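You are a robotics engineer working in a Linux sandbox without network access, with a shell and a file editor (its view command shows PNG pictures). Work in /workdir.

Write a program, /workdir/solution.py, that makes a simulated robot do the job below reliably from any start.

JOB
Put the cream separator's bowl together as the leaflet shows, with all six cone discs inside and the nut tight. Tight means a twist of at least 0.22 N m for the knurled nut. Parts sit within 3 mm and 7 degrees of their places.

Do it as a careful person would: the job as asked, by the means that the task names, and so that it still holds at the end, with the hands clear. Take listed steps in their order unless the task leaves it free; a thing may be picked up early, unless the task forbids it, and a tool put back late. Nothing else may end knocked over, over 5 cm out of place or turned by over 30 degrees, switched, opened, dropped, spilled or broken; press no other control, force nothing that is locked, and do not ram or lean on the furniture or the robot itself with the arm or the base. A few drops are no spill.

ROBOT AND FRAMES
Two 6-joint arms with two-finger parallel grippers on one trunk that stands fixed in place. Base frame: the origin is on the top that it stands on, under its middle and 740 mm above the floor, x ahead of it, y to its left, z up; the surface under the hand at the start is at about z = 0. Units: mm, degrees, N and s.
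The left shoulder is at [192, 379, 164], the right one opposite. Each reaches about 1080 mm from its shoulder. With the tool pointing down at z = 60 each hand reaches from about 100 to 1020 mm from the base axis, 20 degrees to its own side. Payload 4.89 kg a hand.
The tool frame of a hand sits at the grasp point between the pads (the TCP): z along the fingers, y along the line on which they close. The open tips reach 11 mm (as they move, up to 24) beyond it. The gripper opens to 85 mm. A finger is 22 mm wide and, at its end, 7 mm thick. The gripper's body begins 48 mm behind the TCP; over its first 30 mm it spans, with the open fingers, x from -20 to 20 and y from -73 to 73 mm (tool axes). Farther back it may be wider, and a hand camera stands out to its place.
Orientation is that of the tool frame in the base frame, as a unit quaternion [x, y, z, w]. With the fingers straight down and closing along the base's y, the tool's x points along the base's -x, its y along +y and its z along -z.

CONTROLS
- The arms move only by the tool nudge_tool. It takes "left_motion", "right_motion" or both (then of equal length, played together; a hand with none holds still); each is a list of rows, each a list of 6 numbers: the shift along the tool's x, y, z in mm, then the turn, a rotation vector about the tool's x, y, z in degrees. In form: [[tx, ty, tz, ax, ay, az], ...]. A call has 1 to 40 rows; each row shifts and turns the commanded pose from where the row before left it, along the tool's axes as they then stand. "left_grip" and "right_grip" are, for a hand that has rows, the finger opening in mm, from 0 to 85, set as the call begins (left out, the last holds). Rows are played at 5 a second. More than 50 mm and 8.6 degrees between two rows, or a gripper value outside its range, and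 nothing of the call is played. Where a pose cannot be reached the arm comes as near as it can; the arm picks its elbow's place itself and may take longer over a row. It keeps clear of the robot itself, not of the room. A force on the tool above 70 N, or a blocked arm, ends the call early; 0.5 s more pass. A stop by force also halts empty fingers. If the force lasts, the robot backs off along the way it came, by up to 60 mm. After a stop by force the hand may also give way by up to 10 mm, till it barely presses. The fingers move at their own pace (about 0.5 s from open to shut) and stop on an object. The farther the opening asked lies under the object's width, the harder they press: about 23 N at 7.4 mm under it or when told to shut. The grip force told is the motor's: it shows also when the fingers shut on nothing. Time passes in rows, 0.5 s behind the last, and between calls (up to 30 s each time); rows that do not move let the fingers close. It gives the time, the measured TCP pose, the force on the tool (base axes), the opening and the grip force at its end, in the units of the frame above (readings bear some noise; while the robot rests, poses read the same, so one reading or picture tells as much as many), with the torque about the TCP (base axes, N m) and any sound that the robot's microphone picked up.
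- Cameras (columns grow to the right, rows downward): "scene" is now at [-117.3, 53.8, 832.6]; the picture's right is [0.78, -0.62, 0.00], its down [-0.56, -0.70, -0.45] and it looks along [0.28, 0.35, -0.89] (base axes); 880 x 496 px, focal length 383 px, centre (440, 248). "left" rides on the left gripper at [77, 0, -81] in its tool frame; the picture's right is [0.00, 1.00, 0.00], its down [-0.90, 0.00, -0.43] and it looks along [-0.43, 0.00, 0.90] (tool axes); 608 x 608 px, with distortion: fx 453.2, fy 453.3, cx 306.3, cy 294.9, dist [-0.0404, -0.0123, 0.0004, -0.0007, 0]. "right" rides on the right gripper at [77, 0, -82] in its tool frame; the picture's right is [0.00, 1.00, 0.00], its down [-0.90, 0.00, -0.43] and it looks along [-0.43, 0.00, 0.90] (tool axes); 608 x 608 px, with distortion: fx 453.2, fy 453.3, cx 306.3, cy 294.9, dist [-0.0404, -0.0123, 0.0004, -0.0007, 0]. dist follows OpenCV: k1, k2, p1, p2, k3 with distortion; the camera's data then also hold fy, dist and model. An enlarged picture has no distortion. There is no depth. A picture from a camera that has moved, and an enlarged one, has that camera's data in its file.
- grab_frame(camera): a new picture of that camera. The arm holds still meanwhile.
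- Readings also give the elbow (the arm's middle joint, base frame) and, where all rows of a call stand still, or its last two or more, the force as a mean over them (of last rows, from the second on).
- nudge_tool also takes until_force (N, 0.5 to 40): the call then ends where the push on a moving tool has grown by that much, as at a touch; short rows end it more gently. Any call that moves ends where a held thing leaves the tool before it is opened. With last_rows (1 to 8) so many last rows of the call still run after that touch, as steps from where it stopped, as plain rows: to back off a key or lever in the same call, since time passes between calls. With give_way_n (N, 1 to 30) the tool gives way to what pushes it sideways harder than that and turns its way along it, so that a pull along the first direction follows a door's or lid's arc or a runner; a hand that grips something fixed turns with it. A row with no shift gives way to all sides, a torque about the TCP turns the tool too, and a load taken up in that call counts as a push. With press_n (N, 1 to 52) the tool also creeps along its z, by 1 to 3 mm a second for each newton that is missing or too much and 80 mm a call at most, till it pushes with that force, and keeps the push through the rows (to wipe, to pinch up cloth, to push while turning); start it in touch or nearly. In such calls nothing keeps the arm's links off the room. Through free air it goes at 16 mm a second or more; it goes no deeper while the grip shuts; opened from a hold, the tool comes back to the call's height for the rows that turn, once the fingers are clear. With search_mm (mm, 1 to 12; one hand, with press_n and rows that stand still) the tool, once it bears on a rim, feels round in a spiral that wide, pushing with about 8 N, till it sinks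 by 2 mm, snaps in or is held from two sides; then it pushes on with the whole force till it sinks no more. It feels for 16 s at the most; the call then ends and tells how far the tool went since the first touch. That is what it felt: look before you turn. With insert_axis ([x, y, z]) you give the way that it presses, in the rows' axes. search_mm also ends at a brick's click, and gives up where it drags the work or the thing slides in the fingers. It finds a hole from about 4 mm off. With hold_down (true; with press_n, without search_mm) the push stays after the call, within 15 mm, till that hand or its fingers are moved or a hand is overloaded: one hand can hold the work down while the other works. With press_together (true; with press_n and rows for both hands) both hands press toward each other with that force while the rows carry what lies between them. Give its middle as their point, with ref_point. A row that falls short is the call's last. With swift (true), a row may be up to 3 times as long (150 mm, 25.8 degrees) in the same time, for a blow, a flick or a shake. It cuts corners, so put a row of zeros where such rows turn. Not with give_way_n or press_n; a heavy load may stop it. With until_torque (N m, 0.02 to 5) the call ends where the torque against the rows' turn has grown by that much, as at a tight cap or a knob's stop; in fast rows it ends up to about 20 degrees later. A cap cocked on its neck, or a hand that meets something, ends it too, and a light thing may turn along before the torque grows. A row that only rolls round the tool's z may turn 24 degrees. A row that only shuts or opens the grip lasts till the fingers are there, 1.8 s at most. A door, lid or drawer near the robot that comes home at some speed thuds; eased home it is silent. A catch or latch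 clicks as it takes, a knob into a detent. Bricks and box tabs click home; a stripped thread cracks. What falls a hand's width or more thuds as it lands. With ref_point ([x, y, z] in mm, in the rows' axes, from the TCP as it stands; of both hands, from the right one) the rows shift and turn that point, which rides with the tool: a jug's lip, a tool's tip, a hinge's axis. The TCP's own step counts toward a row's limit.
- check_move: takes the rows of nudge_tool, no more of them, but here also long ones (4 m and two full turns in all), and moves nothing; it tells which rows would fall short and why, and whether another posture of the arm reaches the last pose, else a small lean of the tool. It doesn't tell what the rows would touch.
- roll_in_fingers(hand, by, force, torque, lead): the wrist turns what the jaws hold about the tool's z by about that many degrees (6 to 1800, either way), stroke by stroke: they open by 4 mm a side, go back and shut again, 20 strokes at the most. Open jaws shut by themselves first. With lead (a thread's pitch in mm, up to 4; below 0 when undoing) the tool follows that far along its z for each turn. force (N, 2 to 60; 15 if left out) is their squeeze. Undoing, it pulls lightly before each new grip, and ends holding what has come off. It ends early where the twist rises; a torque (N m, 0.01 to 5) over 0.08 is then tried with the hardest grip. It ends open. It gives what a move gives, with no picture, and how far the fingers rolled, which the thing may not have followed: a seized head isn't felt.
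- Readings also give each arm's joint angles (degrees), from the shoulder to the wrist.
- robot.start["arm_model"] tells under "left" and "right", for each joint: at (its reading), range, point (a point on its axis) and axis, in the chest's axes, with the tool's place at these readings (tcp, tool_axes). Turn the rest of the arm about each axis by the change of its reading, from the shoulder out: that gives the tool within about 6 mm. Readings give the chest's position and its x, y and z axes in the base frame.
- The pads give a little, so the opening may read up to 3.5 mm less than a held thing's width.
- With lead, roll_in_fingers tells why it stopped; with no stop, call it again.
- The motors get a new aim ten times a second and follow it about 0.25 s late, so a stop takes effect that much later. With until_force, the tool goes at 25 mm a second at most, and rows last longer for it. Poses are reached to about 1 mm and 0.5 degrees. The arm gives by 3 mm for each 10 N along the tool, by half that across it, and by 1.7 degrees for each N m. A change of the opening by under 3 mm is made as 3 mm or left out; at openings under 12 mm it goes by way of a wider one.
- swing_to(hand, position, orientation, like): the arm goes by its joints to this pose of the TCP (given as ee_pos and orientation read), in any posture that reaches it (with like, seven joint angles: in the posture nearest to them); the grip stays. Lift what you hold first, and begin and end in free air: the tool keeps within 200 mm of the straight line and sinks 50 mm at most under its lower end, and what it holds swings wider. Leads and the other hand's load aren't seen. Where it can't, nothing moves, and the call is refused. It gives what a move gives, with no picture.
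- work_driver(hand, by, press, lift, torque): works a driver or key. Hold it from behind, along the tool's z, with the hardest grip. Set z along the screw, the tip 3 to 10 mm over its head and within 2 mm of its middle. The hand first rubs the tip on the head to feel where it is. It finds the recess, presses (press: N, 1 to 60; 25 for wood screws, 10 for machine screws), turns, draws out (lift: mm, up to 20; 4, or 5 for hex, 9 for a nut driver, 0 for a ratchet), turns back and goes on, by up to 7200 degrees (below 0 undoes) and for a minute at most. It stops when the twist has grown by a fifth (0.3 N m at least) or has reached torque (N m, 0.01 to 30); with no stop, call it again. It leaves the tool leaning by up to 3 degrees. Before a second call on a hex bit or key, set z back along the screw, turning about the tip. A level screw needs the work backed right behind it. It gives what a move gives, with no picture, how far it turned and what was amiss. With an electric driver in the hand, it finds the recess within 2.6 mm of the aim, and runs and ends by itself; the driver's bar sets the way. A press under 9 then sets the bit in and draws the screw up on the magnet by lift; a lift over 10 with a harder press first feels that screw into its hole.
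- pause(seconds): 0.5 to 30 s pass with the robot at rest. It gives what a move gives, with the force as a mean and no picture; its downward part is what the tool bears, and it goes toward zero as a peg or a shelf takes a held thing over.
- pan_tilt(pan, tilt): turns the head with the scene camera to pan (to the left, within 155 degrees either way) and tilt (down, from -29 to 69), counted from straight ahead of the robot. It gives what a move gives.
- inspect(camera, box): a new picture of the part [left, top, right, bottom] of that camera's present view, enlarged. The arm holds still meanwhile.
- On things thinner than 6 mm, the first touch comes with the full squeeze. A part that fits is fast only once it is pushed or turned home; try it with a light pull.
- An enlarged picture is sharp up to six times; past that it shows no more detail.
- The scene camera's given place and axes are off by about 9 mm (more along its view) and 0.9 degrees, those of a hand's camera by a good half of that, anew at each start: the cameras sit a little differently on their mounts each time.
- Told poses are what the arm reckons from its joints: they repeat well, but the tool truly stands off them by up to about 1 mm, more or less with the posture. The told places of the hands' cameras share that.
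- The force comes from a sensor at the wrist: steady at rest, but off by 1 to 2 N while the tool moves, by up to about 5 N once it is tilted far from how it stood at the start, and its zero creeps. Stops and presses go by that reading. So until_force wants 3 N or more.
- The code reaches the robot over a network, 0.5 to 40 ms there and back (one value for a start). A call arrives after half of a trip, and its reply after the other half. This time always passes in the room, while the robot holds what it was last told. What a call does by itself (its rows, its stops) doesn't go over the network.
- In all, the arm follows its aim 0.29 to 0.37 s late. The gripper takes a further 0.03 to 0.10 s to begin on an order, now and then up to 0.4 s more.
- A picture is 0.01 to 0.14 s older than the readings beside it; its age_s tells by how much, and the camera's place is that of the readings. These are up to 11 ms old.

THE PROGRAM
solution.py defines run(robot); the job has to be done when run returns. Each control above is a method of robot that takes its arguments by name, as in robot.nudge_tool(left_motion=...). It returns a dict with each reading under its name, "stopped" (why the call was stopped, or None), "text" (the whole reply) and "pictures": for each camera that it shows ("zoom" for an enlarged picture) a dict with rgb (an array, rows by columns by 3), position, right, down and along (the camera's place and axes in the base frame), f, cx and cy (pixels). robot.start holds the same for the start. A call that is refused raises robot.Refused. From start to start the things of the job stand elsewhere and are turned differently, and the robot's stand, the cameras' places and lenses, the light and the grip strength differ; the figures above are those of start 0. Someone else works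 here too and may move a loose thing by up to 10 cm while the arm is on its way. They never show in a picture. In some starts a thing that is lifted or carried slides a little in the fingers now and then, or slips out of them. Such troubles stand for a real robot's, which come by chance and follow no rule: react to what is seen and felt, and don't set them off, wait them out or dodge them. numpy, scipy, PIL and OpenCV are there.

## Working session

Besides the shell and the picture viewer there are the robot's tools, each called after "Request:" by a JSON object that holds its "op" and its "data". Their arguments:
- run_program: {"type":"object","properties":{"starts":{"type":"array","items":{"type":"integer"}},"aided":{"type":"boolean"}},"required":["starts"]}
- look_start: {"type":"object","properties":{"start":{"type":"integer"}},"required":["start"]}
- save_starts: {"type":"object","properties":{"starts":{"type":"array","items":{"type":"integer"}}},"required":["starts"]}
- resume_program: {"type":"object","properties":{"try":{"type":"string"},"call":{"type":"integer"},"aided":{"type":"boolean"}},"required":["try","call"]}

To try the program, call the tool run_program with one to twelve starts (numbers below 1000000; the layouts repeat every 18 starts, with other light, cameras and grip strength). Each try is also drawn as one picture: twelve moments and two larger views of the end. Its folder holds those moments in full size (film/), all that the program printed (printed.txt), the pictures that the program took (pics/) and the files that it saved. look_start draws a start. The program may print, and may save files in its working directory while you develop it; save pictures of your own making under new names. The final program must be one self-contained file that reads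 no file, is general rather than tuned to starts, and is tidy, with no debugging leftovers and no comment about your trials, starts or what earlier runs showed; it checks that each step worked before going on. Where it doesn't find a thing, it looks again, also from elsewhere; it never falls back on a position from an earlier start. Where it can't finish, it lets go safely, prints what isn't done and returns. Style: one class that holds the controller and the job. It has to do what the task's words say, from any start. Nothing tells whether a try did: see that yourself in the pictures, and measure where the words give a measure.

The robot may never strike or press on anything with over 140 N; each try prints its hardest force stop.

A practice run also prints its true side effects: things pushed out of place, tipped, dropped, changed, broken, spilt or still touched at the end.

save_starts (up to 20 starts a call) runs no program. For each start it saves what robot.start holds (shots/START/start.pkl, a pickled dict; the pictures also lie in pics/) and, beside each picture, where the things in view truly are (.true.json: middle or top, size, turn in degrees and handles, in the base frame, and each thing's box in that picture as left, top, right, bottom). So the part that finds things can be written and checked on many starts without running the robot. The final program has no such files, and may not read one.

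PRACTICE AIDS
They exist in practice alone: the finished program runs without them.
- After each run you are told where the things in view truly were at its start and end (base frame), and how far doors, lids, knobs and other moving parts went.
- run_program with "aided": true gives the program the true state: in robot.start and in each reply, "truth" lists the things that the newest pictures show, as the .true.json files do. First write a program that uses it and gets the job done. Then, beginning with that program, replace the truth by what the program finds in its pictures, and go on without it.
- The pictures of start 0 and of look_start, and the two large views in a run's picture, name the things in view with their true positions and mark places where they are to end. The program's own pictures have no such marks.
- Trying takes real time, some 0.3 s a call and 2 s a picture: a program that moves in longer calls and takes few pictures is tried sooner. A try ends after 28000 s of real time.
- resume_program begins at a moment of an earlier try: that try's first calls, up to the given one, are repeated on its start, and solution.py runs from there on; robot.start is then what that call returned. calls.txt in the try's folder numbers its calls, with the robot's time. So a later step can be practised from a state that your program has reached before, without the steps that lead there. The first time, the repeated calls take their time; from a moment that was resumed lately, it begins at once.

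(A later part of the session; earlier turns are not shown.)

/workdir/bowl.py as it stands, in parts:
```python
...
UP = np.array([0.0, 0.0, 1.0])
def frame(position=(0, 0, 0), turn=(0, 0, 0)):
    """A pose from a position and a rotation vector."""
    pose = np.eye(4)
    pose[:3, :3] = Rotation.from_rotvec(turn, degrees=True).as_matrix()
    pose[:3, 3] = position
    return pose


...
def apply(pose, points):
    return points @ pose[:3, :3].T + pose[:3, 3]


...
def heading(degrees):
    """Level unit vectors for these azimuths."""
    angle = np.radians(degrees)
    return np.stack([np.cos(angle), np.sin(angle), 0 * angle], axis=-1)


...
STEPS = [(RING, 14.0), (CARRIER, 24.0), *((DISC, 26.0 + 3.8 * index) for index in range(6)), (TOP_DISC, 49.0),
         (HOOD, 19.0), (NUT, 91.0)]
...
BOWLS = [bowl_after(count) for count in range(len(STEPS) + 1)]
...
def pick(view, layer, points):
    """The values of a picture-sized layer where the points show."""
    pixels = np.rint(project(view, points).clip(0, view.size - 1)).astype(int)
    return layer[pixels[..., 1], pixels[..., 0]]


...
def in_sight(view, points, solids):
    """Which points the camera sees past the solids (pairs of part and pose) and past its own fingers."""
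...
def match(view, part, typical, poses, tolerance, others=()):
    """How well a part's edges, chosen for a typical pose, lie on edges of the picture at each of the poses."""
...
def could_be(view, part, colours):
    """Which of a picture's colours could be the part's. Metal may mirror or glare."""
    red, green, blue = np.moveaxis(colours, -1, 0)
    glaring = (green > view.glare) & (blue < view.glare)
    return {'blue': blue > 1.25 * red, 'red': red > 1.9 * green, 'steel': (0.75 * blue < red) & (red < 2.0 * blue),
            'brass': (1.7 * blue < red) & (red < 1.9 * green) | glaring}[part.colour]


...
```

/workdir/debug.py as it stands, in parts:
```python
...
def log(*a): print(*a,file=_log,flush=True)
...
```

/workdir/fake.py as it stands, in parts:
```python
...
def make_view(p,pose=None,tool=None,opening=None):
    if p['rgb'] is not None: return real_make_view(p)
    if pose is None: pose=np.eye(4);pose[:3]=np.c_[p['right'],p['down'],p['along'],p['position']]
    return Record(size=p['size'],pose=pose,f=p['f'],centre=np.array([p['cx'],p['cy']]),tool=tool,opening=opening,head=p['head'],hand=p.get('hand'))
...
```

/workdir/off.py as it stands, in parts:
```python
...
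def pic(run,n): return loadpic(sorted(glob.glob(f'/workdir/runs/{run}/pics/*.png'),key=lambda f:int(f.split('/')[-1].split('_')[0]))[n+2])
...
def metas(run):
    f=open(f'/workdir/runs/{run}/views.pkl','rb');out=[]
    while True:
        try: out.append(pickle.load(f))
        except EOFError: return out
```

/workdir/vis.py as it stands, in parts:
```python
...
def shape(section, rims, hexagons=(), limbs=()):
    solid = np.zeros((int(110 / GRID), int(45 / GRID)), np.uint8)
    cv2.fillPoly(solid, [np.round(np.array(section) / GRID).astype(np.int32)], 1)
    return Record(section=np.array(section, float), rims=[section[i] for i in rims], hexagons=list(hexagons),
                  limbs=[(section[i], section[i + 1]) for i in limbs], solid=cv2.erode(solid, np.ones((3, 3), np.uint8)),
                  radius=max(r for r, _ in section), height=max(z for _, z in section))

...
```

```bash
cd /workdir && cat debug.py exp2.py ed.py lib.py off.py
```

```text
# ======================================================================= development wrapper (aided runs only)
import time as _time, traceback as _tb
np.set_printoptions(precision=1,suppress=True,linewidth=200)
_TN={'separator bowl base':'base','bowl hood':'hood','knurled nut':'nut'}
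_log=open('log.txt','w')
def log(*a): print(*a,file=_log,flush=True)
class Dbg(BowlAssembler):
    n=0;truth=[];npic=0
    def call(s,control,**a):
        t0=_time.time();r=super().call(control,**a);s.n+=1;dt=_time.time()-t0
        if control in('inspect','grab_frame'): s.truth=r.get('truth') or [];s.npic+=1;log(f"  #{s.n} pic{s.npic} ({dt:.0f}) {a['camera']} {a.get('box') if a['camera']=='scene' else ''}")
        elif control=='nudge_tool':
            h='left' if 'left_motion' in a else 'right'
            log(f"  #{s.n} t{r['time_s']} ({dt:.0f}) {h[0]} rows{len(a[h+'_motion'])}",{k:v for k,v in a.items() if 'motion' not in k and 'grip' not in k} or '',r[h+'_ee_pos'],s.joints(h).round(),'F',r[h+'_force'],'Tz',r[h+'_wrist_torque'][2],'w',r[h+'_gripper_width'],r[h+'_grip_force'],(r['stopped'] or '').replace('stopped in ','').replace('the force on the tool changed by as much as was asked','TOUCH').split('; the commanded')[0][:130],[l[:150] for l in r['text'].split('\n') if not l.startswith(('left','right','chest','head','time_s','stopped','truth'))] or '')
        else: log(f"  #{s.n}",control,a if control!='swing_to' else np.array(a['like']).round(),r['stopped'])
        return r
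    def cmp(s,tag,part,pose):
        ts=[t for t in s.truth if _TN.get(t['name'],t['name'])==part.name]
        c=apply(pose,part.height/2*UP)
        if not ts: log(tag,part.name,pose[:3,3],'no truth');return
        t=min(ts,key=lambda t:np.linalg.norm(c-t['centre']))
        log(tag,part.name,pose[:3,3],f"lean {lean_of(pose):.1f} yaw {yaw_of(pose):.1f} | err",c-t['centre'],'tilt',t['tilt'],f"dyaw {wrap(yaw_of(pose)-t['yaw'],60):.1f}" if part.hexagons and part.name!='base' else '')
    def take_note(s,v):
        super().take_note(v);log('NOTE',' '.join(f'{t.part.name.split()[0][:4]}({t.pose[0,3]:.0f},{t.pose[1,3]:.0f},{t.pose[2,3]:.0f}){t.score:.2f}' for t in s.things),'missing',[p.name for p in s.missing()])
    def locate(s,h,v,t): super().locate(h,v,t);s.cmp('LOCATE',t.part,t.pose)
    def study(s,h,t): super().study(h,t);s.cmp('STUDY',t.part,t.pose)
    def put_down(s,h,sites): log('PUTDOWN',h,s.load.part.name,'tilt %.0f'%tilt_of(inverse(s.load.pose)));super().put_down(h,sites)
    def measure_load(s,v):
        old=s.load.pose;super().measure_load(v);d=inverse(old)@s.load.pose;s.cmp(f'LOAD moved {d[:3,3]} {turn_of(d)}',s.load.part,v.tool@s.load.pose)
    def measure_bowl(s,v):
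        super().measure_bowl(v);s.cmp('BOWL',s.bowl.part,s.bowl.pose)
        for t in s.truth:
            if t['name']=='disc carrier' and 2<=s.done<8: log('   carrier dyaw',round(wrap(yaw_of(s.bowl.pose)-t['yaw'],60),1))
    def calibrate(s,h):
        log('CALIBRATE',h);super().calibrate(h);d=inverse(CAMERA_MOUNT)@s.mounts[h];log('MOUNT',d[:3,3],turn_of(d).round(2).tolist())
    def take(s,h,t): log('TAKE',h,t.part.name,t.pose[:3,3]);super().take(h,t)
    def plan(s,h,g,shun_other):
        t0=_time.time();p=super().plan(h,g,shun_other)
        if p is None or len(p)>2 or shun_other: log('PLAN',h,shun_other,None if p is None else p.round().astype(int).tolist(),'%.1fs'%(_time.time()-t0))
        return p
    def find_last_part(s,h,part,foot):
        try:
            r=super().find_last_part(h,part,foot);s.cmp(f'SEAT {r[1]} want {foot:.1f}',part,r[0]);return r
        finally: log('ONBOWL',[(t['name'][:9],t['foot_top_z'][0],t['tilt']) for t in s.truth if s.bowl and np.hypot(*(np.array(t['centre'][:2])-s.bowl.pose[:2,3]))<30])
    def do_step(s,*a):
        log(f'STEP {s.done+1} {a[0].name} call {s.n}')
        try: super().do_step(*a)
        except RuntimeError as e: log('TROUBLE',e,'| truth',[(t['name'][:9],t['centre'],t['tilt']) for t in s.truth]);print(f'[call {s.n}]',end=' ');raise
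_fit=fit
def fit(view,part,*a,**k):
    p,sup=_fit(view,part,*a,**k);log(f'      fit {part.name} {p[:3,3]} lean {lean_of(p):.1f} sup {sup:.2f} like {likeness(view,part,p,a[2] if len(a)>2 else ()):.2f}');return p,sup
_sm=solve_mount
def solve_mount(*a):
    r=_sm(*a);log('   solve err %.2f'%r[2],r[1]);return r
_fa=fit_any_way
def fit_any_way(view,part,place):
    f=_fa(view,part,place);log(f'      any {part.name} {middle_of(part,f.pose)} lean {lean_of(f.pose):.0f} score {f.score:.2f}');return f
import pickle as _pk,resource as _rs
_mv=make_view;_views=open('views.pkl','wb')
def make_view(p,*a):
    v=_mv(p,*a);_pk.dump(dict(n=D.npic,pose=v.pose,f=v.f,centre=v.centre,tool=v.tool,opening=v.opening,truth=D.truth,step=D.done,load=D.load and (D.load.part.name,D.load.pose)),_views);_views.flush();return v
def run(robot):
    global D
    t0=_time.time();d=D=Dbg(robot)
    try: d.run()
    except Exception: _tb.print_exc(file=_log);print(_tb.format_exc()[-600:])
    print(f"calls {d.n} pics {d.npic} sim {d.reading['time_s']} real {_time.time()-t0:.0f} cpu {_time.process_time():.0f} mem {_rs.getrusage(0).ru_maxrss//1024}");_log.close()
class Dbg(Dbg):
    dropped=()
    def thread_on(s,hand,foot):
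        part=s.load.part
        if part is DISC or part.name in s.dropped: return super().thread_on(hand,foot)
        rng=np.random.default_rng(int(abs(s.bowl.pose[0,3])*1000)+s.done);s.dropped+=(part.name,)
        if part is HOOD and rng.random()<.5: return super().thread_on(hand,foot)
        way=s.way_to_seat(hand,foot);back=unit(way[0][:3,3]-way[1][:3,3]);mode=rng.random()
        if part is NUT:
            s.set_aside();thing=s.things[-1];NUT.tilts=(45,)
            try: s.take(hand,thing)
            finally: NUT.tilts=(0,-15,-25)
            s.load.pose=s.load.pose@frame(7.5*UP)@frame(turn=-80*inverse(s.load.pose)[:3,1]*-1)@frame(-17*UP)
            log('EXP nut lay, tilt',tilt_of(inverse(s.load.pose)))
            sites=s.free_sites(NUT,s.tool(hand));w=next(filter(None,(s.way_down(hand,x) for x in sites)))
            s.travel(hand,w[0],w[1:]);s.lower(hand,raised(w[-1],-4));s.lost_at=s.tool(hand);s.let_go(hand)
            raise RuntimeError('EXPERIMENT nut laid on its side')
        off=rng.uniform(8,part.radius+4) if mode<.6 else rng.uniform(part.radius+6,110)
        s.travel(hand,frame(off*back)@way[1]);log('EXP drop',part.name,off)
        s.set_fingers(hand,part.width+14);s.set_fingers(hand,0)
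import glob
def rep(old,new,count=1):
    hits=[(p,open(p).read()) for p in sorted(glob.glob('/workdir/src/p*.py')) if old in open(p).read()]
    n=sum(s.count(old) for _,s in hits)
    assert n==count,(n,old[:90])
    for p,s in hits: open(p,'w').write(s.replace(old,new))
for f in ('p1_geo','p2_vision','p2b_room','p3_arm'): exec(compile(open(f'/workdir/src/{f}.py').read(),f,'exec'))
KEY=dict(base=BASE,ring=RING,carrier=CARRIER,disc=DISC,top=TOP_DISC,hood=HOOD,nut=NUT)
np.set_printoptions(precision=2,suppress=True,linewidth=200)
def draw(view,part,pose,others=(),img=None,col=(0,255,0),r=18):
    if img is None: img=view.image.clip(0,255).astype(np.uint8)[:,:,::-1].copy()
    P,N=edges_in_sight(view,part,pose,others)
    for u in project(view,apply(pose,P)): cv2.circle(img,tuple(np.rint(u*16).astype(int).tolist()),r,col,-1,cv2.LINE_AA,4)
    return img
TN={'separator bowl base':BASE,'sealing ring':RING,'disc carrier':CARRIER,'cone disc':DISC,'top disc':TOP_DISC,'bowl hood':HOOD,'knurled nut':NUT}
def truths(tr): return [(TN[t['name']],np.array([*t['centre'][:2],t['foot_top_z'][0]]),t) for t in tr if t['name'] in TN]
import json,glob,cv2,numpy as np
np.set_printoptions(precision=2,suppress=True,linewidth=200)
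def loadpic(f):
    f=f[:-4] if f.endswith('.png') else f
    j=json.load(open(f+'.json'));j['rgb']=cv2.imread(f+'.png')[:,:,::-1].copy();return j
def draw(V,view,body,pose,others=(),img=None,col=(0,255,0)):
    if img is None: img=view.image.clip(0,255).astype(np.uint8)[:,:,::-1].copy()
    P,N=V.edges_in_sight(view,body,pose,others)
    for u in V.project(view,V.apply(pose,P)): cv2.circle(img,tuple(np.rint(u*16).astype(int).tolist()),18,col,-1,cv2.LINE_AA,4)
    return img
def sheet(ims,out,cols,size=None):
    if size: ims=[cv2.resize(i,(size,int(size*i.shape[0]/i.shape[1])),interpolation=cv2.INTER_AREA) for i in ims]
    h=max(i.shape[0] for i in ims);w=max(i.shape[1] for i in ims)
    W=np.zeros((h*((len(ims)+cols-1)//cols),w*cols,3),np.uint8)
    for k,i in enumerate(ims): W[h*(k//cols):h*(k//cols)+i.shape[0],w*(k%cols):w*(k%cols)+i.shape[1]]=i
    cv2.imwrite(out,W)
def pic(run,n): return loadpic(sorted(glob.glob(f'/workdir/runs/{run}/pics/*.png'),key=lambda f:int(f.split('/')[-1].split('_')[0]))[n+2])
import pickle
def metas(run):
    f=open(f'/workdir/runs/{run}/views.pkl','rb');out=[]
    while True:
        try: out.append(pickle.load(f))
        except EOFError: return out
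```

```bash
cd /workdir && for f in runs/02[5-8]_*/log.txt runs/030_*/log.txt; do grep -n -B3 "TROUBLE.*slipped" $f | cut -c1-150 | sed "s|^|$(echo $f | cut -d/ -f2) |" | grep -v "fit \|^.* --$" ; done | cut -c1-190 | head -70
```

```text
025_start208 108-  #47 t106.3 (2) r rows2 {'until_force': 5} [184.4, -110.5, 47.4] [ 44.  -7. 146. 139.  90.  86.] F [-0.3, -0.6, 0.7] Tz 0.01 w 32.8 0.2  
025_start208 109-  #48 t107.5 (1) r rows2  [184.4, -110.5, 47.4] [ 45.  -7. 146. 139.  90.  87.] F [0.0, -0.7, 0.7] Tz 0.01 w 18.8 20.0  
025_start208 110-  #49 t109.3 (2) r rows7  [184.3, -110.4, 173.2] [ 45. -22. 133. 111.  90.  87.] F [0.2, -0.2, -0.9] Tz -0.01 w 0.0 16.3 row 7 (right hand): the h
025_start208 111:TROUBLE the disc carrier slipped out of the fingers | truth [('separator', [273.0, 19.0, 52.0], 0), ('cone disc', [224.0, 164.0, 36.0], 0), ('cone
028_start217 470-  #193 t388.8 (2) l rows1 {'until_force': 5} [103.2, 57.8, 27.1] [ 62.   2. 143. 145.  90. -58.] F [-0.2, 0.8, -0.4] Tz 0.0 w 48.7 0.0  
028_start217 471-  #194 t390.7 (2) l rows2  [103.3, 57.7, 27.5] [ 62.   2. 143. 145.  90. -58.] F [0.0, 0.2, -0.1] Tz 0.0 w 34.1 22.5  
028_start217 472-  #195 t392.2 (2) l rows7  [103.4, 57.8, 86.8] [ 62.  -8. 138. 131.  90. -58.] F [-0.5, 0.6, -0.8] Tz -0.01 w 0.0 18.6 row 5 (left hand): the held
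028_start217 473:TROUBLE the nut slipped out of the fingers | truth [('separator', [323.0, 203.0, 52.0], 0), ('cone disc', [323.0, 204.0, 43.0], 0), ('cone disc', 
028_start219 488-  #198 t402.9 (2) l rows2  [81.9, 103.7, 26.7] [ 61.  -6. 150. 144.  90. -29.] F [0.3, 0.6, 0.6] Tz 0.01 w 33.2 37.2  
028_start219 489-  #199 t404.9 (3) l rows7  [81.8, 103.3, 152.6] [ 61. -24. 138. 114.  90. -29.] F [0.1, 0.1, -1.3] Tz -0.03 w 33.2 36.6  
028_start219 490-  #200 t408.2 (5) l rows34  [144.0, 131.4, 153.2] [ 47. -27. 139. 112.  90.  46.] F [-0.2, 0.4, 0.2] Tz -0.01 w 0.0 29.6 row 15 (left hand): the h
028_start219 491:TROUBLE the nut slipped out of the fingers | truth [('separator', [238.0, 136.0, 52.0], 0), ('cone disc', [238.0, 137.0, 35.0], 0), ('cone disc', 
028_start221 418-  #164 t315.5 (3) r rows7  [80.7, 275.3, 171.1] [ 75.  24.  92. 130.  84. -24.] F [0.7, 0.0, 0.8] Tz 0.02 w 29.9 30.6  
028_start221 419-PLAN right False [[75, 24, 92, 130, 84, -24], [75, 22, 89, 124, 84, -24], [57, 30, 82, 123, 101, 46]] 0.2s
028_start221 420-  #165 t317.8 (3) r rows15  [230.2, 266.5, 189.3] [ 66.  25.  86. 124.  92.  10.] F [0.4, 0.1, 1.0] Tz 0.01 w 0.0 25.1 row 9 (right hand): the hel
028_start221 421:TROUBLE the top disc slipped out of the fingers | truth [('separator', [342.0, 220.0, 52.0], 0), ('cone disc', [342.0, 220.0, 43.0], 0), ('cone di
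028_start232 123-  #60 t184.4 (1) r rows1 {'until_force': 5} [264.8, 85.3, 37.6] [  60.   32.  136.  212.  104. -166.] F [0.7, 0.8, 0.3] Tz 0.06 w 21.2 0.0  
028_start232 124-  #61 t185.7 (2) r rows2  [264.7, 85.2, 37.6] [  60.   32.  136.  212.  104. -166.] F [0.6, 1.3, 0.5] Tz 0.04 w 6.8 32.0  
028_start232 125-  #62 t187.3 (2) r rows7  [264.8, 85.6, 119.7] [  60.   17.  135.  196.  104. -166.] F [1.4, 1.0, -0.4] Tz 0.07 w 0.0 26.0 row 6 (right hand): the
028_start232 126:TROUBLE the sealing ring slipped out of the fingers | truth [('separator', [140.0, 180.0, 52.0], 0), ('cone disc', [345.0, 382.0, 36.0], 0), ('con
028_start233 163-  #87 t198.7 (2) r rows1 {'until_force': 5} [169.0, 298.1, 25.0] [59. 50. 69. 92. 53. 49.] F [-0.5, 0.0, 2.1] Tz 0.04 w 22.1 0.1  
028_start233 164-  #88 t199.9 (2) r rows2  [169.1, 298.2, 25.2] [59. 50. 69. 92. 53. 49.] F [0.0, 0.2, 2.1] Tz 0.04 w 6.4 33.8  
028_start233 165-  #89 t202.1 (3) r rows7  [168.5, 297.9, 150.9] [59. 43. 62. 78. 53. 49.] F [-0.3, -0.1, 1.0] Tz 0.03 w 0.0 27.8 row 7 (right hand): the held thin
028_start233 166:TROUBLE the sealing ring slipped out of the fingers | truth [('separator', [79.0, -160.0, 52.0], 0), ('cone disc', [310.0, 346.0, 36.0], 0), ('con
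028_start233 382-  #204 t460.6 (2) l rows1 {'until_force': 5} [177.8, 270.7, 25.5] [ 47.   4. 144. 112. 119. -34.] F [-0.2, -1.8, -0.5] Tz -0.03 w 22.4 0.0  
028_start233 383-  #205 t461.8 (2) l rows2  [177.8, 270.7, 25.5] [ 47.   4. 144. 112. 119. -34.] F [-0.4, -2.2, -0.2] Tz -0.04 w 6.7 34.0  
028_start233 384-  #206 t463.6 (3) l rows7  [177.4, 270.5, 150.8] [ 47. -15. 134.  84. 119. -34.] F [-0.1, -1.3, -1.4] Tz -0.03 w 0.0 25.7 row 7 (left hand): the h
028_start233 385:TROUBLE the sealing ring slipped out of the fingers | truth [('separator', [79.0, -160.0, 52.0], 0), ('cone disc', [310.0, 346.0, 36.0], 0), ('con
028_start233 400-  #215 t480.1 (3) l rows7  [187.0, 262.8, 150.8] [ 46. -13. 133.  84. 119. -34.] F [-0.1, -1.4, -1.2] Tz -0.02 w 6.4 33.9  
028_start233 401-PLAN left False [[46, -13, 133, 84, 119, -34], [44, -14, 119, 105, 90, 3], [50, -7, 149, 169, 52, 129]] 0.1s
028_start233 402-  #216 t487.6 (11) l rows34  [81.1, -42.4, 152.1] [ 50.  -7. 149. 169.  52. 129.] F [0.9, 1.0, -0.4] Tz -0.08 w 0.0 28.7 row 34 (left hand): the h
028_start233 403:TROUBLE the sealing ring slipped out of the fingers | truth [('separator', [79.0, -160.0, 52.0], 0), ('cone disc', [310.0, 346.0, 36.0], 0), ('con
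030_start259 91-  #34 t82.8 (3) r rows1 {'until_force': 5} [279.6, 97.9, 38.5] [ 46.  31. 138. 212.  73. 162.] F [0.7, -0.2, 3.7] Tz 0.1 w 21.8 0.1  
030_start259 92-  #35 t84.2 (3) r rows2  [280.5, 97.6, 38.9] [ 46.  32. 138. 212.  73. 162.] F [1.8, -1.0, 4.8] Tz -0.05 w 6.5 29.2  
030_start259 93-  #36 t86.3 (4) r rows7  [279.3, 97.6, 148.7] [ 46.  11. 136. 190.  73. 162.] F [0.8, 0.8, -0.4] Tz 0.02 w 0.0 24.1 row 7 (right hand): the held th
030_start259 94:TROUBLE the sealing ring slipped out of the fingers | truth [('separator', [282.0, 254.0, 52.0], 0), ('cone disc', [345.0, 382.0, 36.0], 0), ('cone
030_start259 112-  #46 t103.9 (4) r rows7  [290.6, 89.2, 149.3] [ 44.  10. 137. 189.  72. 161.] F [0.4, 0.5, -1.4] Tz -0.02 w 6.5 28.9  
030_start259 113-PLAN right False [[44, 10, 137, 189, 72, 161], [44, -9, 124, 158, 72, 161], [72, 24, 83, 107, 90, -24], [84, 31, 91, 123, 135, -91]] 0.2s
030_start259 114-  #47 t106.7 (5) r rows40  [283.7, 109.4, 299.0] [ 46.  -5. 120. 153.  74. 142.] F [-0.1, -0.1, -0.2] Tz -0.02 w 0.0 24.4 row 11 (right hand): the
030_start259 115:TROUBLE the sealing ring slipped out of the fingers | truth [('separator', [282.0, 254.0, 52.0], 0), ('cone disc', [345.0, 382.0, 36.0], 0), ('con
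030_start259 691-  #280 t772.2 (3) r rows1 {'until_force': 5} [24.4, 94.3, 24.4] [  76.   28.  103.  106.   83. -166.] F [1.1, 0.4, 1.2] Tz -0.07 w 47.6 0.0  
030_start259 692-  #281 t774.1 (4) r rows2  [24.5, 94.7, 26.0] [  76.   28.  102.  106.   84. -166.] F [1.7, -0.1, 4.5] Tz -0.08 w 31.3 27.5  
030_start259 693-  #282 t775.9 (4) r rows7  [23.6, 94.5, 151.6] [  76.   19.   95.   89.   83. -166.] F [1.5, 0.6, 0.1] Tz -0.1 w 0.0 24.3 row 7 (right hand): the 
030_start259 694:TROUBLE the nut slipped out of the fingers | truth [('separator', [282.0, 254.0, 52.0], 0), ('cone disc', [282.0, 254.0, 35.0], 0), ('cone disc', 
030_start259 731-  #305 t825.4 (3) l rows2  [61.3, 100.4, 26.6] [ 65.  -5. 150. 144.  90. -94.] F [-0.8, -0.6, 0.6] Tz -0.03 w 33.3 30.2  
030_start259 732-  #306 t827.5 (4) l rows7  [61.4, 100.3, 152.5] [ 65. -23. 137. 114.  90. -94.] F [-0.2, 0.2, -2.0] Tz -0.04 w 33.3 29.9  
030_start259 733-  #307 t833.8 (13) l rows40  [183.0, 183.6, 158.9] [ 32. -36. 142. 106.  90.  29.] F [-0.6, -1.3, 0.3] Tz -0.01 w 0.0 22.7 row 30 (left hand): the
030_start259 734:TROUBLE the nut slipped out of the fingers | truth [('separator', [282.0, 254.0, 52.0], 0), ('cone disc', [282.0, 254.0, 35.0], 0), ('cone disc', 
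```

```bash
cd /workdir && for r in runs/028_* runs/030_* runs/032_start274; do echo $r; grep -B1 -A1 "press_n': 5}" $r/log.txt 2>/dev/null | cut -c1-200 | sed 's/\[ *-\?[0-9]*\. .*\] F/ F/' ; done | head -70
```

```text
runs/028_start217
  #209 t419.8 (7) l rows1 {'until_force': 5} [323.8, 203.5, 129.4]  F [0.1, 0.8, -0.3] Tz -0.01 w 34.1 22.6 row 1 (left hand): TOUCH 
  #210 t428.4 (70) l rows40 {'press_n': 5} [324.8, 204.3, 127.9]  F [-3.2, 3.5, 3.1] Tz 0.03 w 34.1 22.3  
  #211 t429.5 (9) l rows2 {'press_n': 5} [324.7, 204.2, 127.8]  F [-3.1, 4.6, 3.3] Tz 0.02 w 34.1 23.0  
  #212 t431.4 (12) l rows6  [324.7, 204.3, 127.9]  F [0.2, 0.3, -7.1] Tz 0.0 w 34.1 22.2  
runs/028_start219
  #213 t428.3 (7) l rows1 {'until_force': 5} [238.2, 136.0, 129.6]  F [0.2, 0.6, 1.3] Tz -0.01 w 32.8 35.7 row 1 (left hand): TOUCH 
  #214 t437.0 (65) l rows39 {'press_n': 5} [238.7, 136.3, 127.8]  F [-0.2, 0.5, 3.5] Tz 0.05 w 31.3 30.6  
  #215 t438.8 (14) l rows6  [238.7, 136.3, 127.8]  F [0.7, -0.4, -6.0] Tz -0.01 w 31.3 30.4  
runs/028_start220
  #222 t479.7 (7) l rows1 {'until_force': 5} [219.7, -19.7, 129.0]  F [-0.3, -0.2, 0.7] Tz 0.02 w 31.5 20.6 row 1 (left hand): TOUCH 
  #223 t488.2 (60) l rows39 {'press_n': 5} [220.4, -20.1, 127.4]  F [-0.8, 0.2, 3.5] Tz 0.04 w 31.5 21.1  
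  #224 t490.1 (14) l rows6  [220.5, -20.1, 127.4]  F [-0.3, -1.4, -6.0] Tz 0.01 w 31.5 20.6  
runs/028_start221
  #208 t411.9 (7) l rows1 {'until_force': 5} [342.8, 219.3, 128.9]  F [-0.3, 0.6, 1.2] Tz 0.02 w 33.8 30.8 row 1 (left hand): TOUCH 
  #209 t420.5 (70) l rows40 {'press_n': 5} [342.9, 220.0, 127.1]  F [-1.5, 1.0, 3.5] Tz 0.05 w 33.8 30.7  
  #210 t422.3 (13) l rows6  [342.8, 220.0, 127.1]  F [0.2, 0.0, -2.8] Tz -0.02 w 33.8 30.6  
runs/028_start222
runs/028_start223
runs/028_start224
  #219 t470.6 (7) l rows1 {'until_force': 5} [119.7, 119.7, 128.7]  F [-0.2, 0.0, 0.2] Tz -0.02 w 31.6 37.6 row 1 (left hand): TOUCH 
  #220 t479.0 (59) l rows39 {'press_n': 5} [120.3, 116.8, 127.2]  F [0.6, -3.9, 4.0] Tz 0.02 w 31.2 37.2  
  #221 t480.8 (13) l rows6  [120.3, 116.5, 127.2]  F [1.6, 1.4, -3.3] Tz -0.03 w 31.2 36.6  
runs/028_start225
  #203 t407.1 (7) l rows1 {'until_force': 5} [340.9, 196.4, 129.1]  F [-1.2, 0.2, 0.5] Tz -0.01 w 33.6 29.0 row 1 (left hand): TOUCH 
  #204 t415.8 (65) l rows40 {'press_n': 5} [341.0, 196.1, 127.4]  F [0.1, -2.8, 5.0] Tz 0.05 w 33.2 28.1  
  #205 t417.8 (14) l rows6  [340.9, 196.2, 127.4]  F [-0.1, 0.0, -6.0] Tz -0.03 w 33.2 28.5  
runs/028_start228
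runs/028_start230
  #212 t437.7 (8) r rows1 {'until_force': 5} [315.9, 231.8, 129.1]  F [0.4, -0.7, 0.7] Tz 0.01 w 31.6 32.9 row 1 (right hand): TOUCH 
  #213 t446.2 (70) r rows39 {'press_n': 5} [315.9, 231.7, 127.5]  F [-0.3, -1.7, 5.1] Tz 0.05 w 31.6 32.5  
  #214 t448.1 (15) r rows6  [316.2, 231.8, 127.6]  F [-2.0, -0.6, -4.4] Tz 0.01 w 31.6 32.8  
runs/028_start232
  #256 t610.7 (6) r rows1 {'until_force': 5} [140.1, 179.7, 129.4]  F [-0.9, 0.5, 1.1] Tz 0.01 w 33.5 32.5 row 1 (right hand): TOUCH 
  #257 t619.4 (60) r rows40 {'press_n': 5} [140.1, 179.8, 127.2]  F [-0.6, -0.1, 3.5] Tz 0.02 w 31.7 32.4  
  #258 t621.3 (13) r rows6  [140.1, 179.7, 127.2]  F [0.0, 0.6, -4.8] Tz 0.02 w 31.7 32.4  
runs/028_start233
runs/030_start256
  #251 t534.9 (10) l rows1 {'until_force': 5} [219.4, -16.4, 129.7]  F [-0.6, 0.3, -1.9] Tz 0.0 w 31.6 39.0 row 1 (left hand): TOUCH 
  #252 t543.4 (86) l rows39 {'press_n': 5} [219.1, -18.2, 127.9]  F [2.8, 0.4, 5.1] Tz 0.03 w 31.6 38.6  
  #253 t545.3 (20) l rows6  [219.0, -18.5, 127.9]  F [1.8, 1.7, -4.2] Tz 0.0 w 31.6 38.5  
runs/030_start257
  #208 t440.1 (9) r rows1 {'until_force': 5} [342.2, 219.5, 129.1]  F [0.8, 0.0, 0.6] Tz 0.03 w 33.5 35.7 row 1 (right hand): TOUCH 
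  #209 t448.6 (76) r rows39 {'press_n': 5} [342.5, 219.6, 127.4]  F [0.7, -0.3, 3.6] Tz 0.06 w 33.5 35.6  
  #210 t450.6 (16) r rows6  [342.5, 219.6, 127.4]  F [1.2, 0.6, -5.2] Tz 0.04 w 33.5 35.4  
runs/030_start258
  #234 t510.2 (10) r rows1 {'until_force': 5} [312.9, 244.6, 129.0]  F [0.2, 0.4, 0.8] Tz 0.02 w 33.7 28.8 row 1 (right hand): TOUCH 
  #235 t518.8 (87) r rows40 {'press_n': 5} [312.0, 245.2, 127.2]  F [-1.7, -3.8, 3.4] Tz 0.04 w 33.7 28.5  
  #236 t520.6 (16) r rows6  [312.0, 245.1, 127.2]  F [0.5, 0.5, -5.9] Tz -0.02 w 33.7 28.7  
runs/030_start259
runs/030_start260
  #238 t529.5 (9) l rows1 {'until_force': 5} [100.0, 119.3, 129.1]  F [1.0, -0.5, -2.2] Tz 0.05 w 31.6 34.4 row 1 (left hand): TOUCH 
  #239 t538.2 (84) l rows40 {'press_n': 5} [101.8, 117.8, 127.2]  F [3.4, -0.7, 2.9] Tz 0.03 w 31.2 34.5  
  #240 t540.0 (18) l rows6  [102.0, 117.7, 127.3]  F [-2.4, 0.2, -4.6] Tz 0.01 w 31.2 34.5  
runs/030_start264
  #210 t413.5 (8) r rows1 {'until_force': 5} [290.4, 283.8, 129.1]  F [0.1, -0.4, -0.1] Tz 0.01 w 34.0 31.9 row 1 (right hand): TOUCH 
  #211 t421.7 (77) r rows38 {'press_n': 5} [291.8, 284.4, 127.3]  F [3.4, 1.8, 3.2] Tz 0.01 w 34.0 31.5  
  #212 t423.5 (17) r rows6  [291.8, 284.4, 127.3]  F [0.6, 0.3, -0.3] Tz -0.05 w 34.0 32.1  
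runs/030_start268
  #233 t557.6 (9) r rows1 {'until_force': 5} [121.0, 180.8, 129.2]  F [0.4, -0.5, 0.2] Tz 0.03 w 33.2 41.4 row 1 (right hand): TOUCH 
  #234 t566.0 (88) r rows39 {'press_n': 5} [120.0, 181.5, 127.3]  F [0.9, -0.5, 5.4] Tz 0.04 w 31.6 43.4  
  #235 t567.9 (17) r rows6  [120.0, 181.5, 127.3]  F [0.9, 0.4, -5.8] Tz -0.02 w 31.6 43.5  
runs/030_start269
runs/032_start274
  #373 t908.6 (3) l rows1 {'until_force': 5} [220.3, -21.2, 127.3]  F [0.8, -0.2, -1.4] Tz -0.03 w 33.6 35.7  
  #374 t917.1 (79) l rows39 {'press_n': 5} [220.3, -21.3, 116.1]  F [1.2, -1.1, 2.3] Tz -0.01 w 31.2 35.5  
  #375 t919.0 (8) l rows6  [220.1, -21.0, 117.3]  F [0.7, -0.1, -1.1] Tz -0.03 w 31.2 35.5  
```

```bash
cd /workdir && cp -r src old/src_032 && cat fake.py allfake.sh && cat > t_col.py <<'E'
from lib import *
import off,glob,re,sys
def hc(view,part,pose,others):
    points = apply(pose, part.face[0] * heading(np.arange(0, 360, 15)) + part.face[1] * UP)
    seen = points[in_sight(view, points, [(part, pose),*others])]
    if not len(seen): return None
    c=np.median(pick(view, view.smooth, seen), axis=0);return bool(could_be(view,part,c)),c
res={}
for r in sorted(glob.glob('runs/028_*')+glob.glob('runs/030_*')+glob.glob('runs/032_*')):
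    run=r.split('/')[1]
    try: M={m['n']:m for m in off.metas(run)}
    except Exception as e: continue
    n=0;step=0
    for l in open(r+'/log.txt'):
        m=re.match(r'  #\d+ pic(\d+)',l)
        if m: n=int(m[1])
        m=re.match(r'STEP (\d+)',l)
        if m: step=int(m[1])-1
        m=re.match(r'SEAT True want \S+ (.*?) \[(.*?)\]',l)
        if m and n in M and n<78:
            part=STEPS[step][0];pos=np.array(m[2].split(),float)
            try: p=off.pic(run,n)
            except Exception: continue
            if p['rgb'].shape[0]!=p['rgb'].shape[1]: continue
            v=make_view(p,M[n]['pose'],M[n]['tool'],M[n]['opening'])
            x=hc(v,part,frame(pos),[(BOWLS[step],frame((*pos[:2],0)))])
            res.setdefault(part.name,[]).append((run,n,x))
for k,v in res.items():
    C=np.array([x[1] for _,_,x in v if x]);print(k,len(v),'R/B',np.percentile(C[:,0]/C[:,2],[0,50,100]),'R/G',np.percentile(C[:,0]/C[:,1],[0,50,100]),'bad',[(a,b,x) for a,b,x in v if not x or not x[0]])
E
python3 t_col.py
```

```text
"""kinematic stand-in for the simulator: tests planning only. usage: fake.py seed layout..."""
import sys,pickle,glob,os,time,traceback
os.environ['OMP_NUM_THREADS']=os.environ['OPENBLAS_NUM_THREADS']='1'
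exec(compile(''.join(open(f'/workdir/src/{f}.py').read() for f in ('p1_geo','p2_vision','p2b_room','p3_arm','p4_job')),'bowl','exec'))
np.set_printoptions(precision=0,suppress=True,linewidth=200)
TN={'separator bowl base':BASE,'sealing ring':RING,'disc carrier':CARRIER,'cone disc':DISC,'top disc':TOP_DISC,'bowl hood':HOOD,'knurled nut':NUT}
DATA={int(f.split('start')[1].split('/')[0])%18:f for f in glob.glob('/workdir/runs/01[78]_*/data.pkl')}
V=os.environ.get('V')
class Robot:
    class Refused(Exception): pass
    def __init__(s,layout,seed):
        s.d=pickle.load(open(DATA[layout],'rb'));s.rng=np.random.default_rng(seed*100+layout);st=s.d['start'];s.seed=seed
        tr=dict(enumerate(pickle.load(open('/workdir/layouts.pkl','rb'))[layout]))
        s.obj=[Record(part=TN[t['name']],pose=upright((*t['centre'][:2],TN[t['name']].rests[0]),t['yaw'] if TN[t['name']].hexagons else 0)) for t in tr.values() if t['name'] in TN]
        assert len(s.obj)==12,len(s.obj)
        s.base=next(o for o in s.obj if o.part is BASE);s.on=[]
        s.q={h:np.delete(st[h+'_joint angles'],2) for h in HANDS};s.w={h:85. for h in HANDS};s.held=None;s.head=(0,0);s.t=0;s.calls=0
        s.cmd={h:linkage(h,s.q[h]).tool[0] for h in HANDS};s.start=s.read();s.turned=0;s.events=[];s.moves=list(s.rng.uniform(10,500,2 if seed else 0))
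    def read(s,stopped=None):
        r={'stopped':stopped,'head pan, tilt':s.head,'time_s':s.t};s.calls+=1
        for h in HANDS:
            T=linkage(h,s.q[h]).tool[0]
            r.update({h+'_ee_pos':T[:3,3],h+'_orientation':Rotation.from_matrix(T[:3,:3]).as_quat(),h+'_joint angles':np.insert(s.q[h],2,0),h+'_gripper_width':s.w[h],h+'_grip_force':25.,h+'_force':[0,0,-6 if s.held and s.held[1].part is NUT else 0],h+'_wrist_torque':[0,0,.4*(s.w[h]<40)]})
        return r
    def someone(s):
        if not s.moves or s.t<min(s.moves): return
        tools=[linkage(h,s.q[h]).tool[0] for h in HANDS]
        loose=[o for o in s.obj if all(o is not x for x in s.on) and o.part not in(DISC,RING) and all(np.linalg.norm(t[:3,3]-o.pose[:3,3])>230 for t in tools)]
        loose+=[o for o in loose if o is s.base]*2
        if not loose: return
        s.moves.remove(min(s.moves));o=loose[s.rng.integers(len(loose))];c=s.ctl
        for _ in range(100):
            p=o.pose[:3,3]+s.rng.uniform(50,100)*heading(s.rng.uniform(0,360))
            cyl=[k for x in s.obj if x is not o and all(x is not y for y in s.on) for k in cylinders_round(x.part,x.pose)]+c.fixtures+MAST_FOOT+COLUMN['left']+COLUMN['right']
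            if gap_to_cylinders(p[None],cyl)[0]>o.part.radius+12 and gap_to_leaflet(p[None],c.leaflet)[0]>o.part.radius+12 and c.on_bench(p[None],60)[0]:
                d=frame(p-o.pose[:3,3]);s.events.append(f'{o.part.name}{o.pose[:2,3]}->{p[:2]}@{c.done}')
                for x in [o]+(s.on if o is s.base else []): x.pose=d@x.pose
                return
    def pan_tilt(s,pan,tilt): s.head=(pan,tilt);s.t+=1;return s.read()
    def wide(s): return s.d['wide'][HEAD_POSES.index(s.head)]
    def grab_frame(s,camera): return {**s.read(),'pictures':{'scene':s.wide()}}
    def inspect(s,camera,box):
        s.t+=1
        if camera=='scene': w=s.wide();p={**w,'rgb':None,'size':np.array([box[2]-box[0],box[3]-box[1]]),'cx':w['cx']-box[0],'cy':w['cy']-box[1],'head':True}
        else: p=dict(rgb=None,size=np.array([608,608]),f=453.,cx=304,cy=304,head=False,hand=camera)
        return {**s.read(),'pictures':{'zoom':p}}
    def swing_to(s,hand,position,orientation,like):
        s.q[hand]=np.delete(like,2);s.cmd[hand]=linkage(hand,s.q[hand]).tool[0];s.t+=1.1;s.carry(hand);return s.read()
    def carry(s,h):
        if s.held and s.held[0]==h:
            new=s.cmd[h]@s.held[2]
            if s.held[1] is s.base:
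                for x in s.on: x.pose=new@inverse(s.base.pose)@x.pose
            s.held[1].pose=new
    def nudge_tool(s,**a):
        h='left' if 'left_motion' in a else 'right';g=a[h+'_grip'];T=s.cmd[h];s.t+=.5+.2*len(a[h+'_motion']);s.someone()
        if g==0 and s.w[h]>0 and not(s.held and s.held[0]==h):
            near=[o for o in s.obj if all(o is not x for x in s.on[:10]) and apart(o.pose,T)<(50 if o.part is RING else 22) and T[2,3]<o.pose[2,3]+o.part.height+30]
            o=max(near,key=lambda o:o.pose[2,3]) if near else None
            s.w[h]=o.part.width if o else 0.
            if o and all(o is not x for x in s.on): s.held=(h,o,inverse(T)@o.pose)
        elif g>0:
            s.w[h]=g
            if s.held and s.held[0]==h:
                o=s.held[1];s.held=None
                if o is not s.base and apart(o.pose,s.base.pose)<3: o.pose=upright((*s.base.pose[:2,3],STEPS[len(s.on)][1]+10*(o.part is NUT)),yaw_of(o.pose));s.on.append(o)
                else: o.pose=upright((*o.pose[:2,3],0),yaw_of(o.pose))
        for row in a[h+'_motion']:
            row=np.array(row);assert np.linalg.norm(row[:3])<=50 and np.linalg.norm(row[3:])<=24
            T=T@frame(row[:3],row[3:]);stop=None
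            if s.held and s.held[0]==h and 'until_force' in a:
                o=s.held[1];p=T@s.held[2]
                floor=(THREAD_TOP if o.part is NUT else STEPS[len(s.on)][1]) if o is not s.base and apart(p,s.base.pose)<3 else 0
                if p[2,3]<floor: T=raised(T,floor-p[2,3]);stop='touch'
            if 'until_torque' in a:
                s.turned+=row[5];s.on[-1].pose[2,3]=max(91,101-s.turned/180)
                if s.turned>1800: stop='torque'
            q=joints_for(h,T)
            if not np.isfinite(q).all(): s.events.append('UNREACHABLE');stop='short';break
            q[5]=s.q[h][5]+wrap(q[5]-s.q[h][5]);q[3]=s.q[h][3]+wrap(q[3]-s.q[h][3])
            if abs(q-s.q[h]).max()>40: s.events.append(f'JUMP{s.q[h]}{q}')
            if abs(q[5])>172: s.events.append(f'SPIN{q}')
            s.q[h]=q;s.cmd[h]=T;s.carry(h)
            if stop: break
        if V: print('   ',h[0],len(a[h+'_motion']),s.cmd[h][:3,3],s.q[h],s.w[h])
        return s.read(stop)
real_make_view=make_view
def make_view(p,pose=None,tool=None,opening=None):
    if p['rgb'] is not None: return real_make_view(p)
    if pose is None: pose=np.eye(4);pose[:3]=np.c_[p['right'],p['down'],p['along'],p['position']]
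    return Record(size=p['size'],pose=pose,f=p['f'],centre=np.array([p['cx'],p['cy']]),tool=tool,opening=opening,head=p['head'],hand=p.get('hand'))
def real(part):
    if any(part is b for b in BOWLS) or part.name=='base': return [R.base]
    return [o for o in R.obj if o.part is part]
def visible(view,part,pose,share=.6):
    pts=apply(pose,part.radius*heading(np.arange(0,360,30)))
    ok=in_sight(view,pts,[]) & ~R.ctl.hidden(view.pose[:3,3],pts+10*UP,HANDS if view.head else [OTHER[view.hand]])
    return ok.mean()>share
def detect(view,parts):
    out=[]
    for part in parts:
        for o in real(part):
            ext=np.vstack([part.radius*heading(np.arange(0,360,45)),part.height*UP])
            if all(o is not x for x in R.on) and o.pose[2,3]<30 and in_picture(view,apply(o.pose,ext)).all() and visible(view,part,o.pose):
                out.append(Record(part=part,pose=frame(R.err if view.head else (0,0,0))@o.pose,score=.8+.1*(not view.head)))
    return out
def fit(view,part,guess,spread,others=(),pivot=None):
    o=min(real(part),key=lambda o:np.linalg.norm(o.pose[:3,3]-guess[:3,3]))
    return (o.pose.copy(),.9) if apart(o.pose,guess)<spread[0]+4 else (guess,.2)
def likeness(view,part,pose,others=()):
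    o=min(real(part),key=lambda o:np.linalg.norm(o.pose[:3,3]-pose[:3,3]))
    return .9 if np.linalg.norm(o.pose[:3,3]-pose[:3,3])<1 and visible(view,part,pose,.35) else .1
def patches_of(view,part): return []
def agreement(view,part,pose): return likeness(view,part,pose)
def refine(view,part,pose,*a,**k): return pose,.9
def fit_any_way(view,part,place):
    o=min(real(part),key=lambda o:np.linalg.norm(o.pose[:3,3]-place))
    return Record(part=part,pose=o.pose.copy() if np.linalg.norm((o.pose[:3,3]-place)[:2])<30 else frame(place),score=.8)
class Ctl(BowlAssembler):
    def survey(s):
        f=f'/tmp/survey{L}.pkl'
        if not os.path.exists(f):
            super().survey();pickle.dump((s.sides,s.leaflet,[Record(size=v.size,pose=v.pose,f=v.f,centre=v.centre) for v in s.head_views]),open(f,'wb'))
        s.sides,s.leaflet,s.head_views=pickle.load(open(f,'rb'))
        if R.seed:
            s.leaflet=s.leaflet@upright((*R.rng.normal(0,8,2),0),R.rng.normal(0,2))
            for x in s.sides: x.offset+=R.rng.normal(0,10)
    def follow(s,h,corners,ending=()):
        if s.carries(h):
            z=max((linkage(h,postures_between(a,b)).tool@s.load.pose)[:,2,3].max() for a,b in zip(corners,corners[1:]))
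            if z>175: s.log.append(f'^{z:.0f}')
        super().follow(h,corners,ending)
    def take(s,h,t):
        s.log.append(h[0].upper()+':'+t.part.name.split()[0][:4]);V and print('TAKE',h,t.part.name,t.pose[:3,3]);super().take(h,t)
    def put_down(s,h,sites): a=s.tool(h);super().put_down(h,sites);s.log.append(f'{a[:2,3]}->{s.things[-1].pose[:2,3]}')
    def plan(s,h,g,shun_other):
        p=super().plan(h,g,shun_other)
        if V: print('PLAN',h,shun_other,s.joints(h),g,None if p is None else len(p))
        return p
    def look_from_elsewhere(s,*a): s.log.append('?');return super().look_from_elsewhere(*a)
if __name__=='__main__':
  seed=int(sys.argv[1])
  for L in (map(int,sys.argv[2:]) if sys.argv[2:] else range(18)):
    R=Robot(L,seed);R.err=np.r_[R.rng.normal(0,9,2),0];c=R.ctl=Ctl(R);c.log=[];t0=time.time()
    try: c.run()
    except Exception: traceback.print_exc()
    print(f'== L{L} seed{seed} done {c.done} sim {R.t:.0f} calls {R.calls} cpu {time.time()-t0:.0f}',' '.join(c.log),R.events,flush=True)
#!/bin/bash
cd /workdir; (for s in "$@"; do python3 fake.py $s 0 1 2 3 4 5 6 7 8; done > /tmp/f0.txt 2>&1 & for s in "$@"; do python3 fake.py $s 9 10 11 12 13 14 15 16 17; done > /tmp/f1.txt 2>&1; wait); cat /tmp/f0.txt /tmp/f1.txt | grep -v "^The bowl is\|^Not done" | uniq -c | sed 's/^ *//; s/cone/c/g' | cut -c1-260
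sealing ring 16 R/B [1.14 3.32 3.98] R/G [1.07 2.6  2.85] bad [('032_start277', 17, (False, array([256.65, 239.46, 216.5 ], dtype=float32))), ('032_start279', 16, (False, array([242.36, 226.98, 212.68], dtype=float32)))]
disc carrier 13 R/B [3.37 4.66 5.72] R/G [1.38 1.44 1.57] bad []
cone disc 75 R/B [1.08 1.21 1.5 ] R/G [1.   1.08 1.21] bad []
top disc 6 R/B [0.39 0.43 0.48] R/G [0.6  0.63 0.7 ] bad []
hood 6 R/B [1.   1.05 1.29] R/G [1.   1.02 1.13] bad []
nut 12 R/B [1.06 3.66 5.92] R/G [1.   1.24 1.49] bad [('030_start257', 59, (False, array([248.12, 245.81, 234.36], dtype=float32)))]
```

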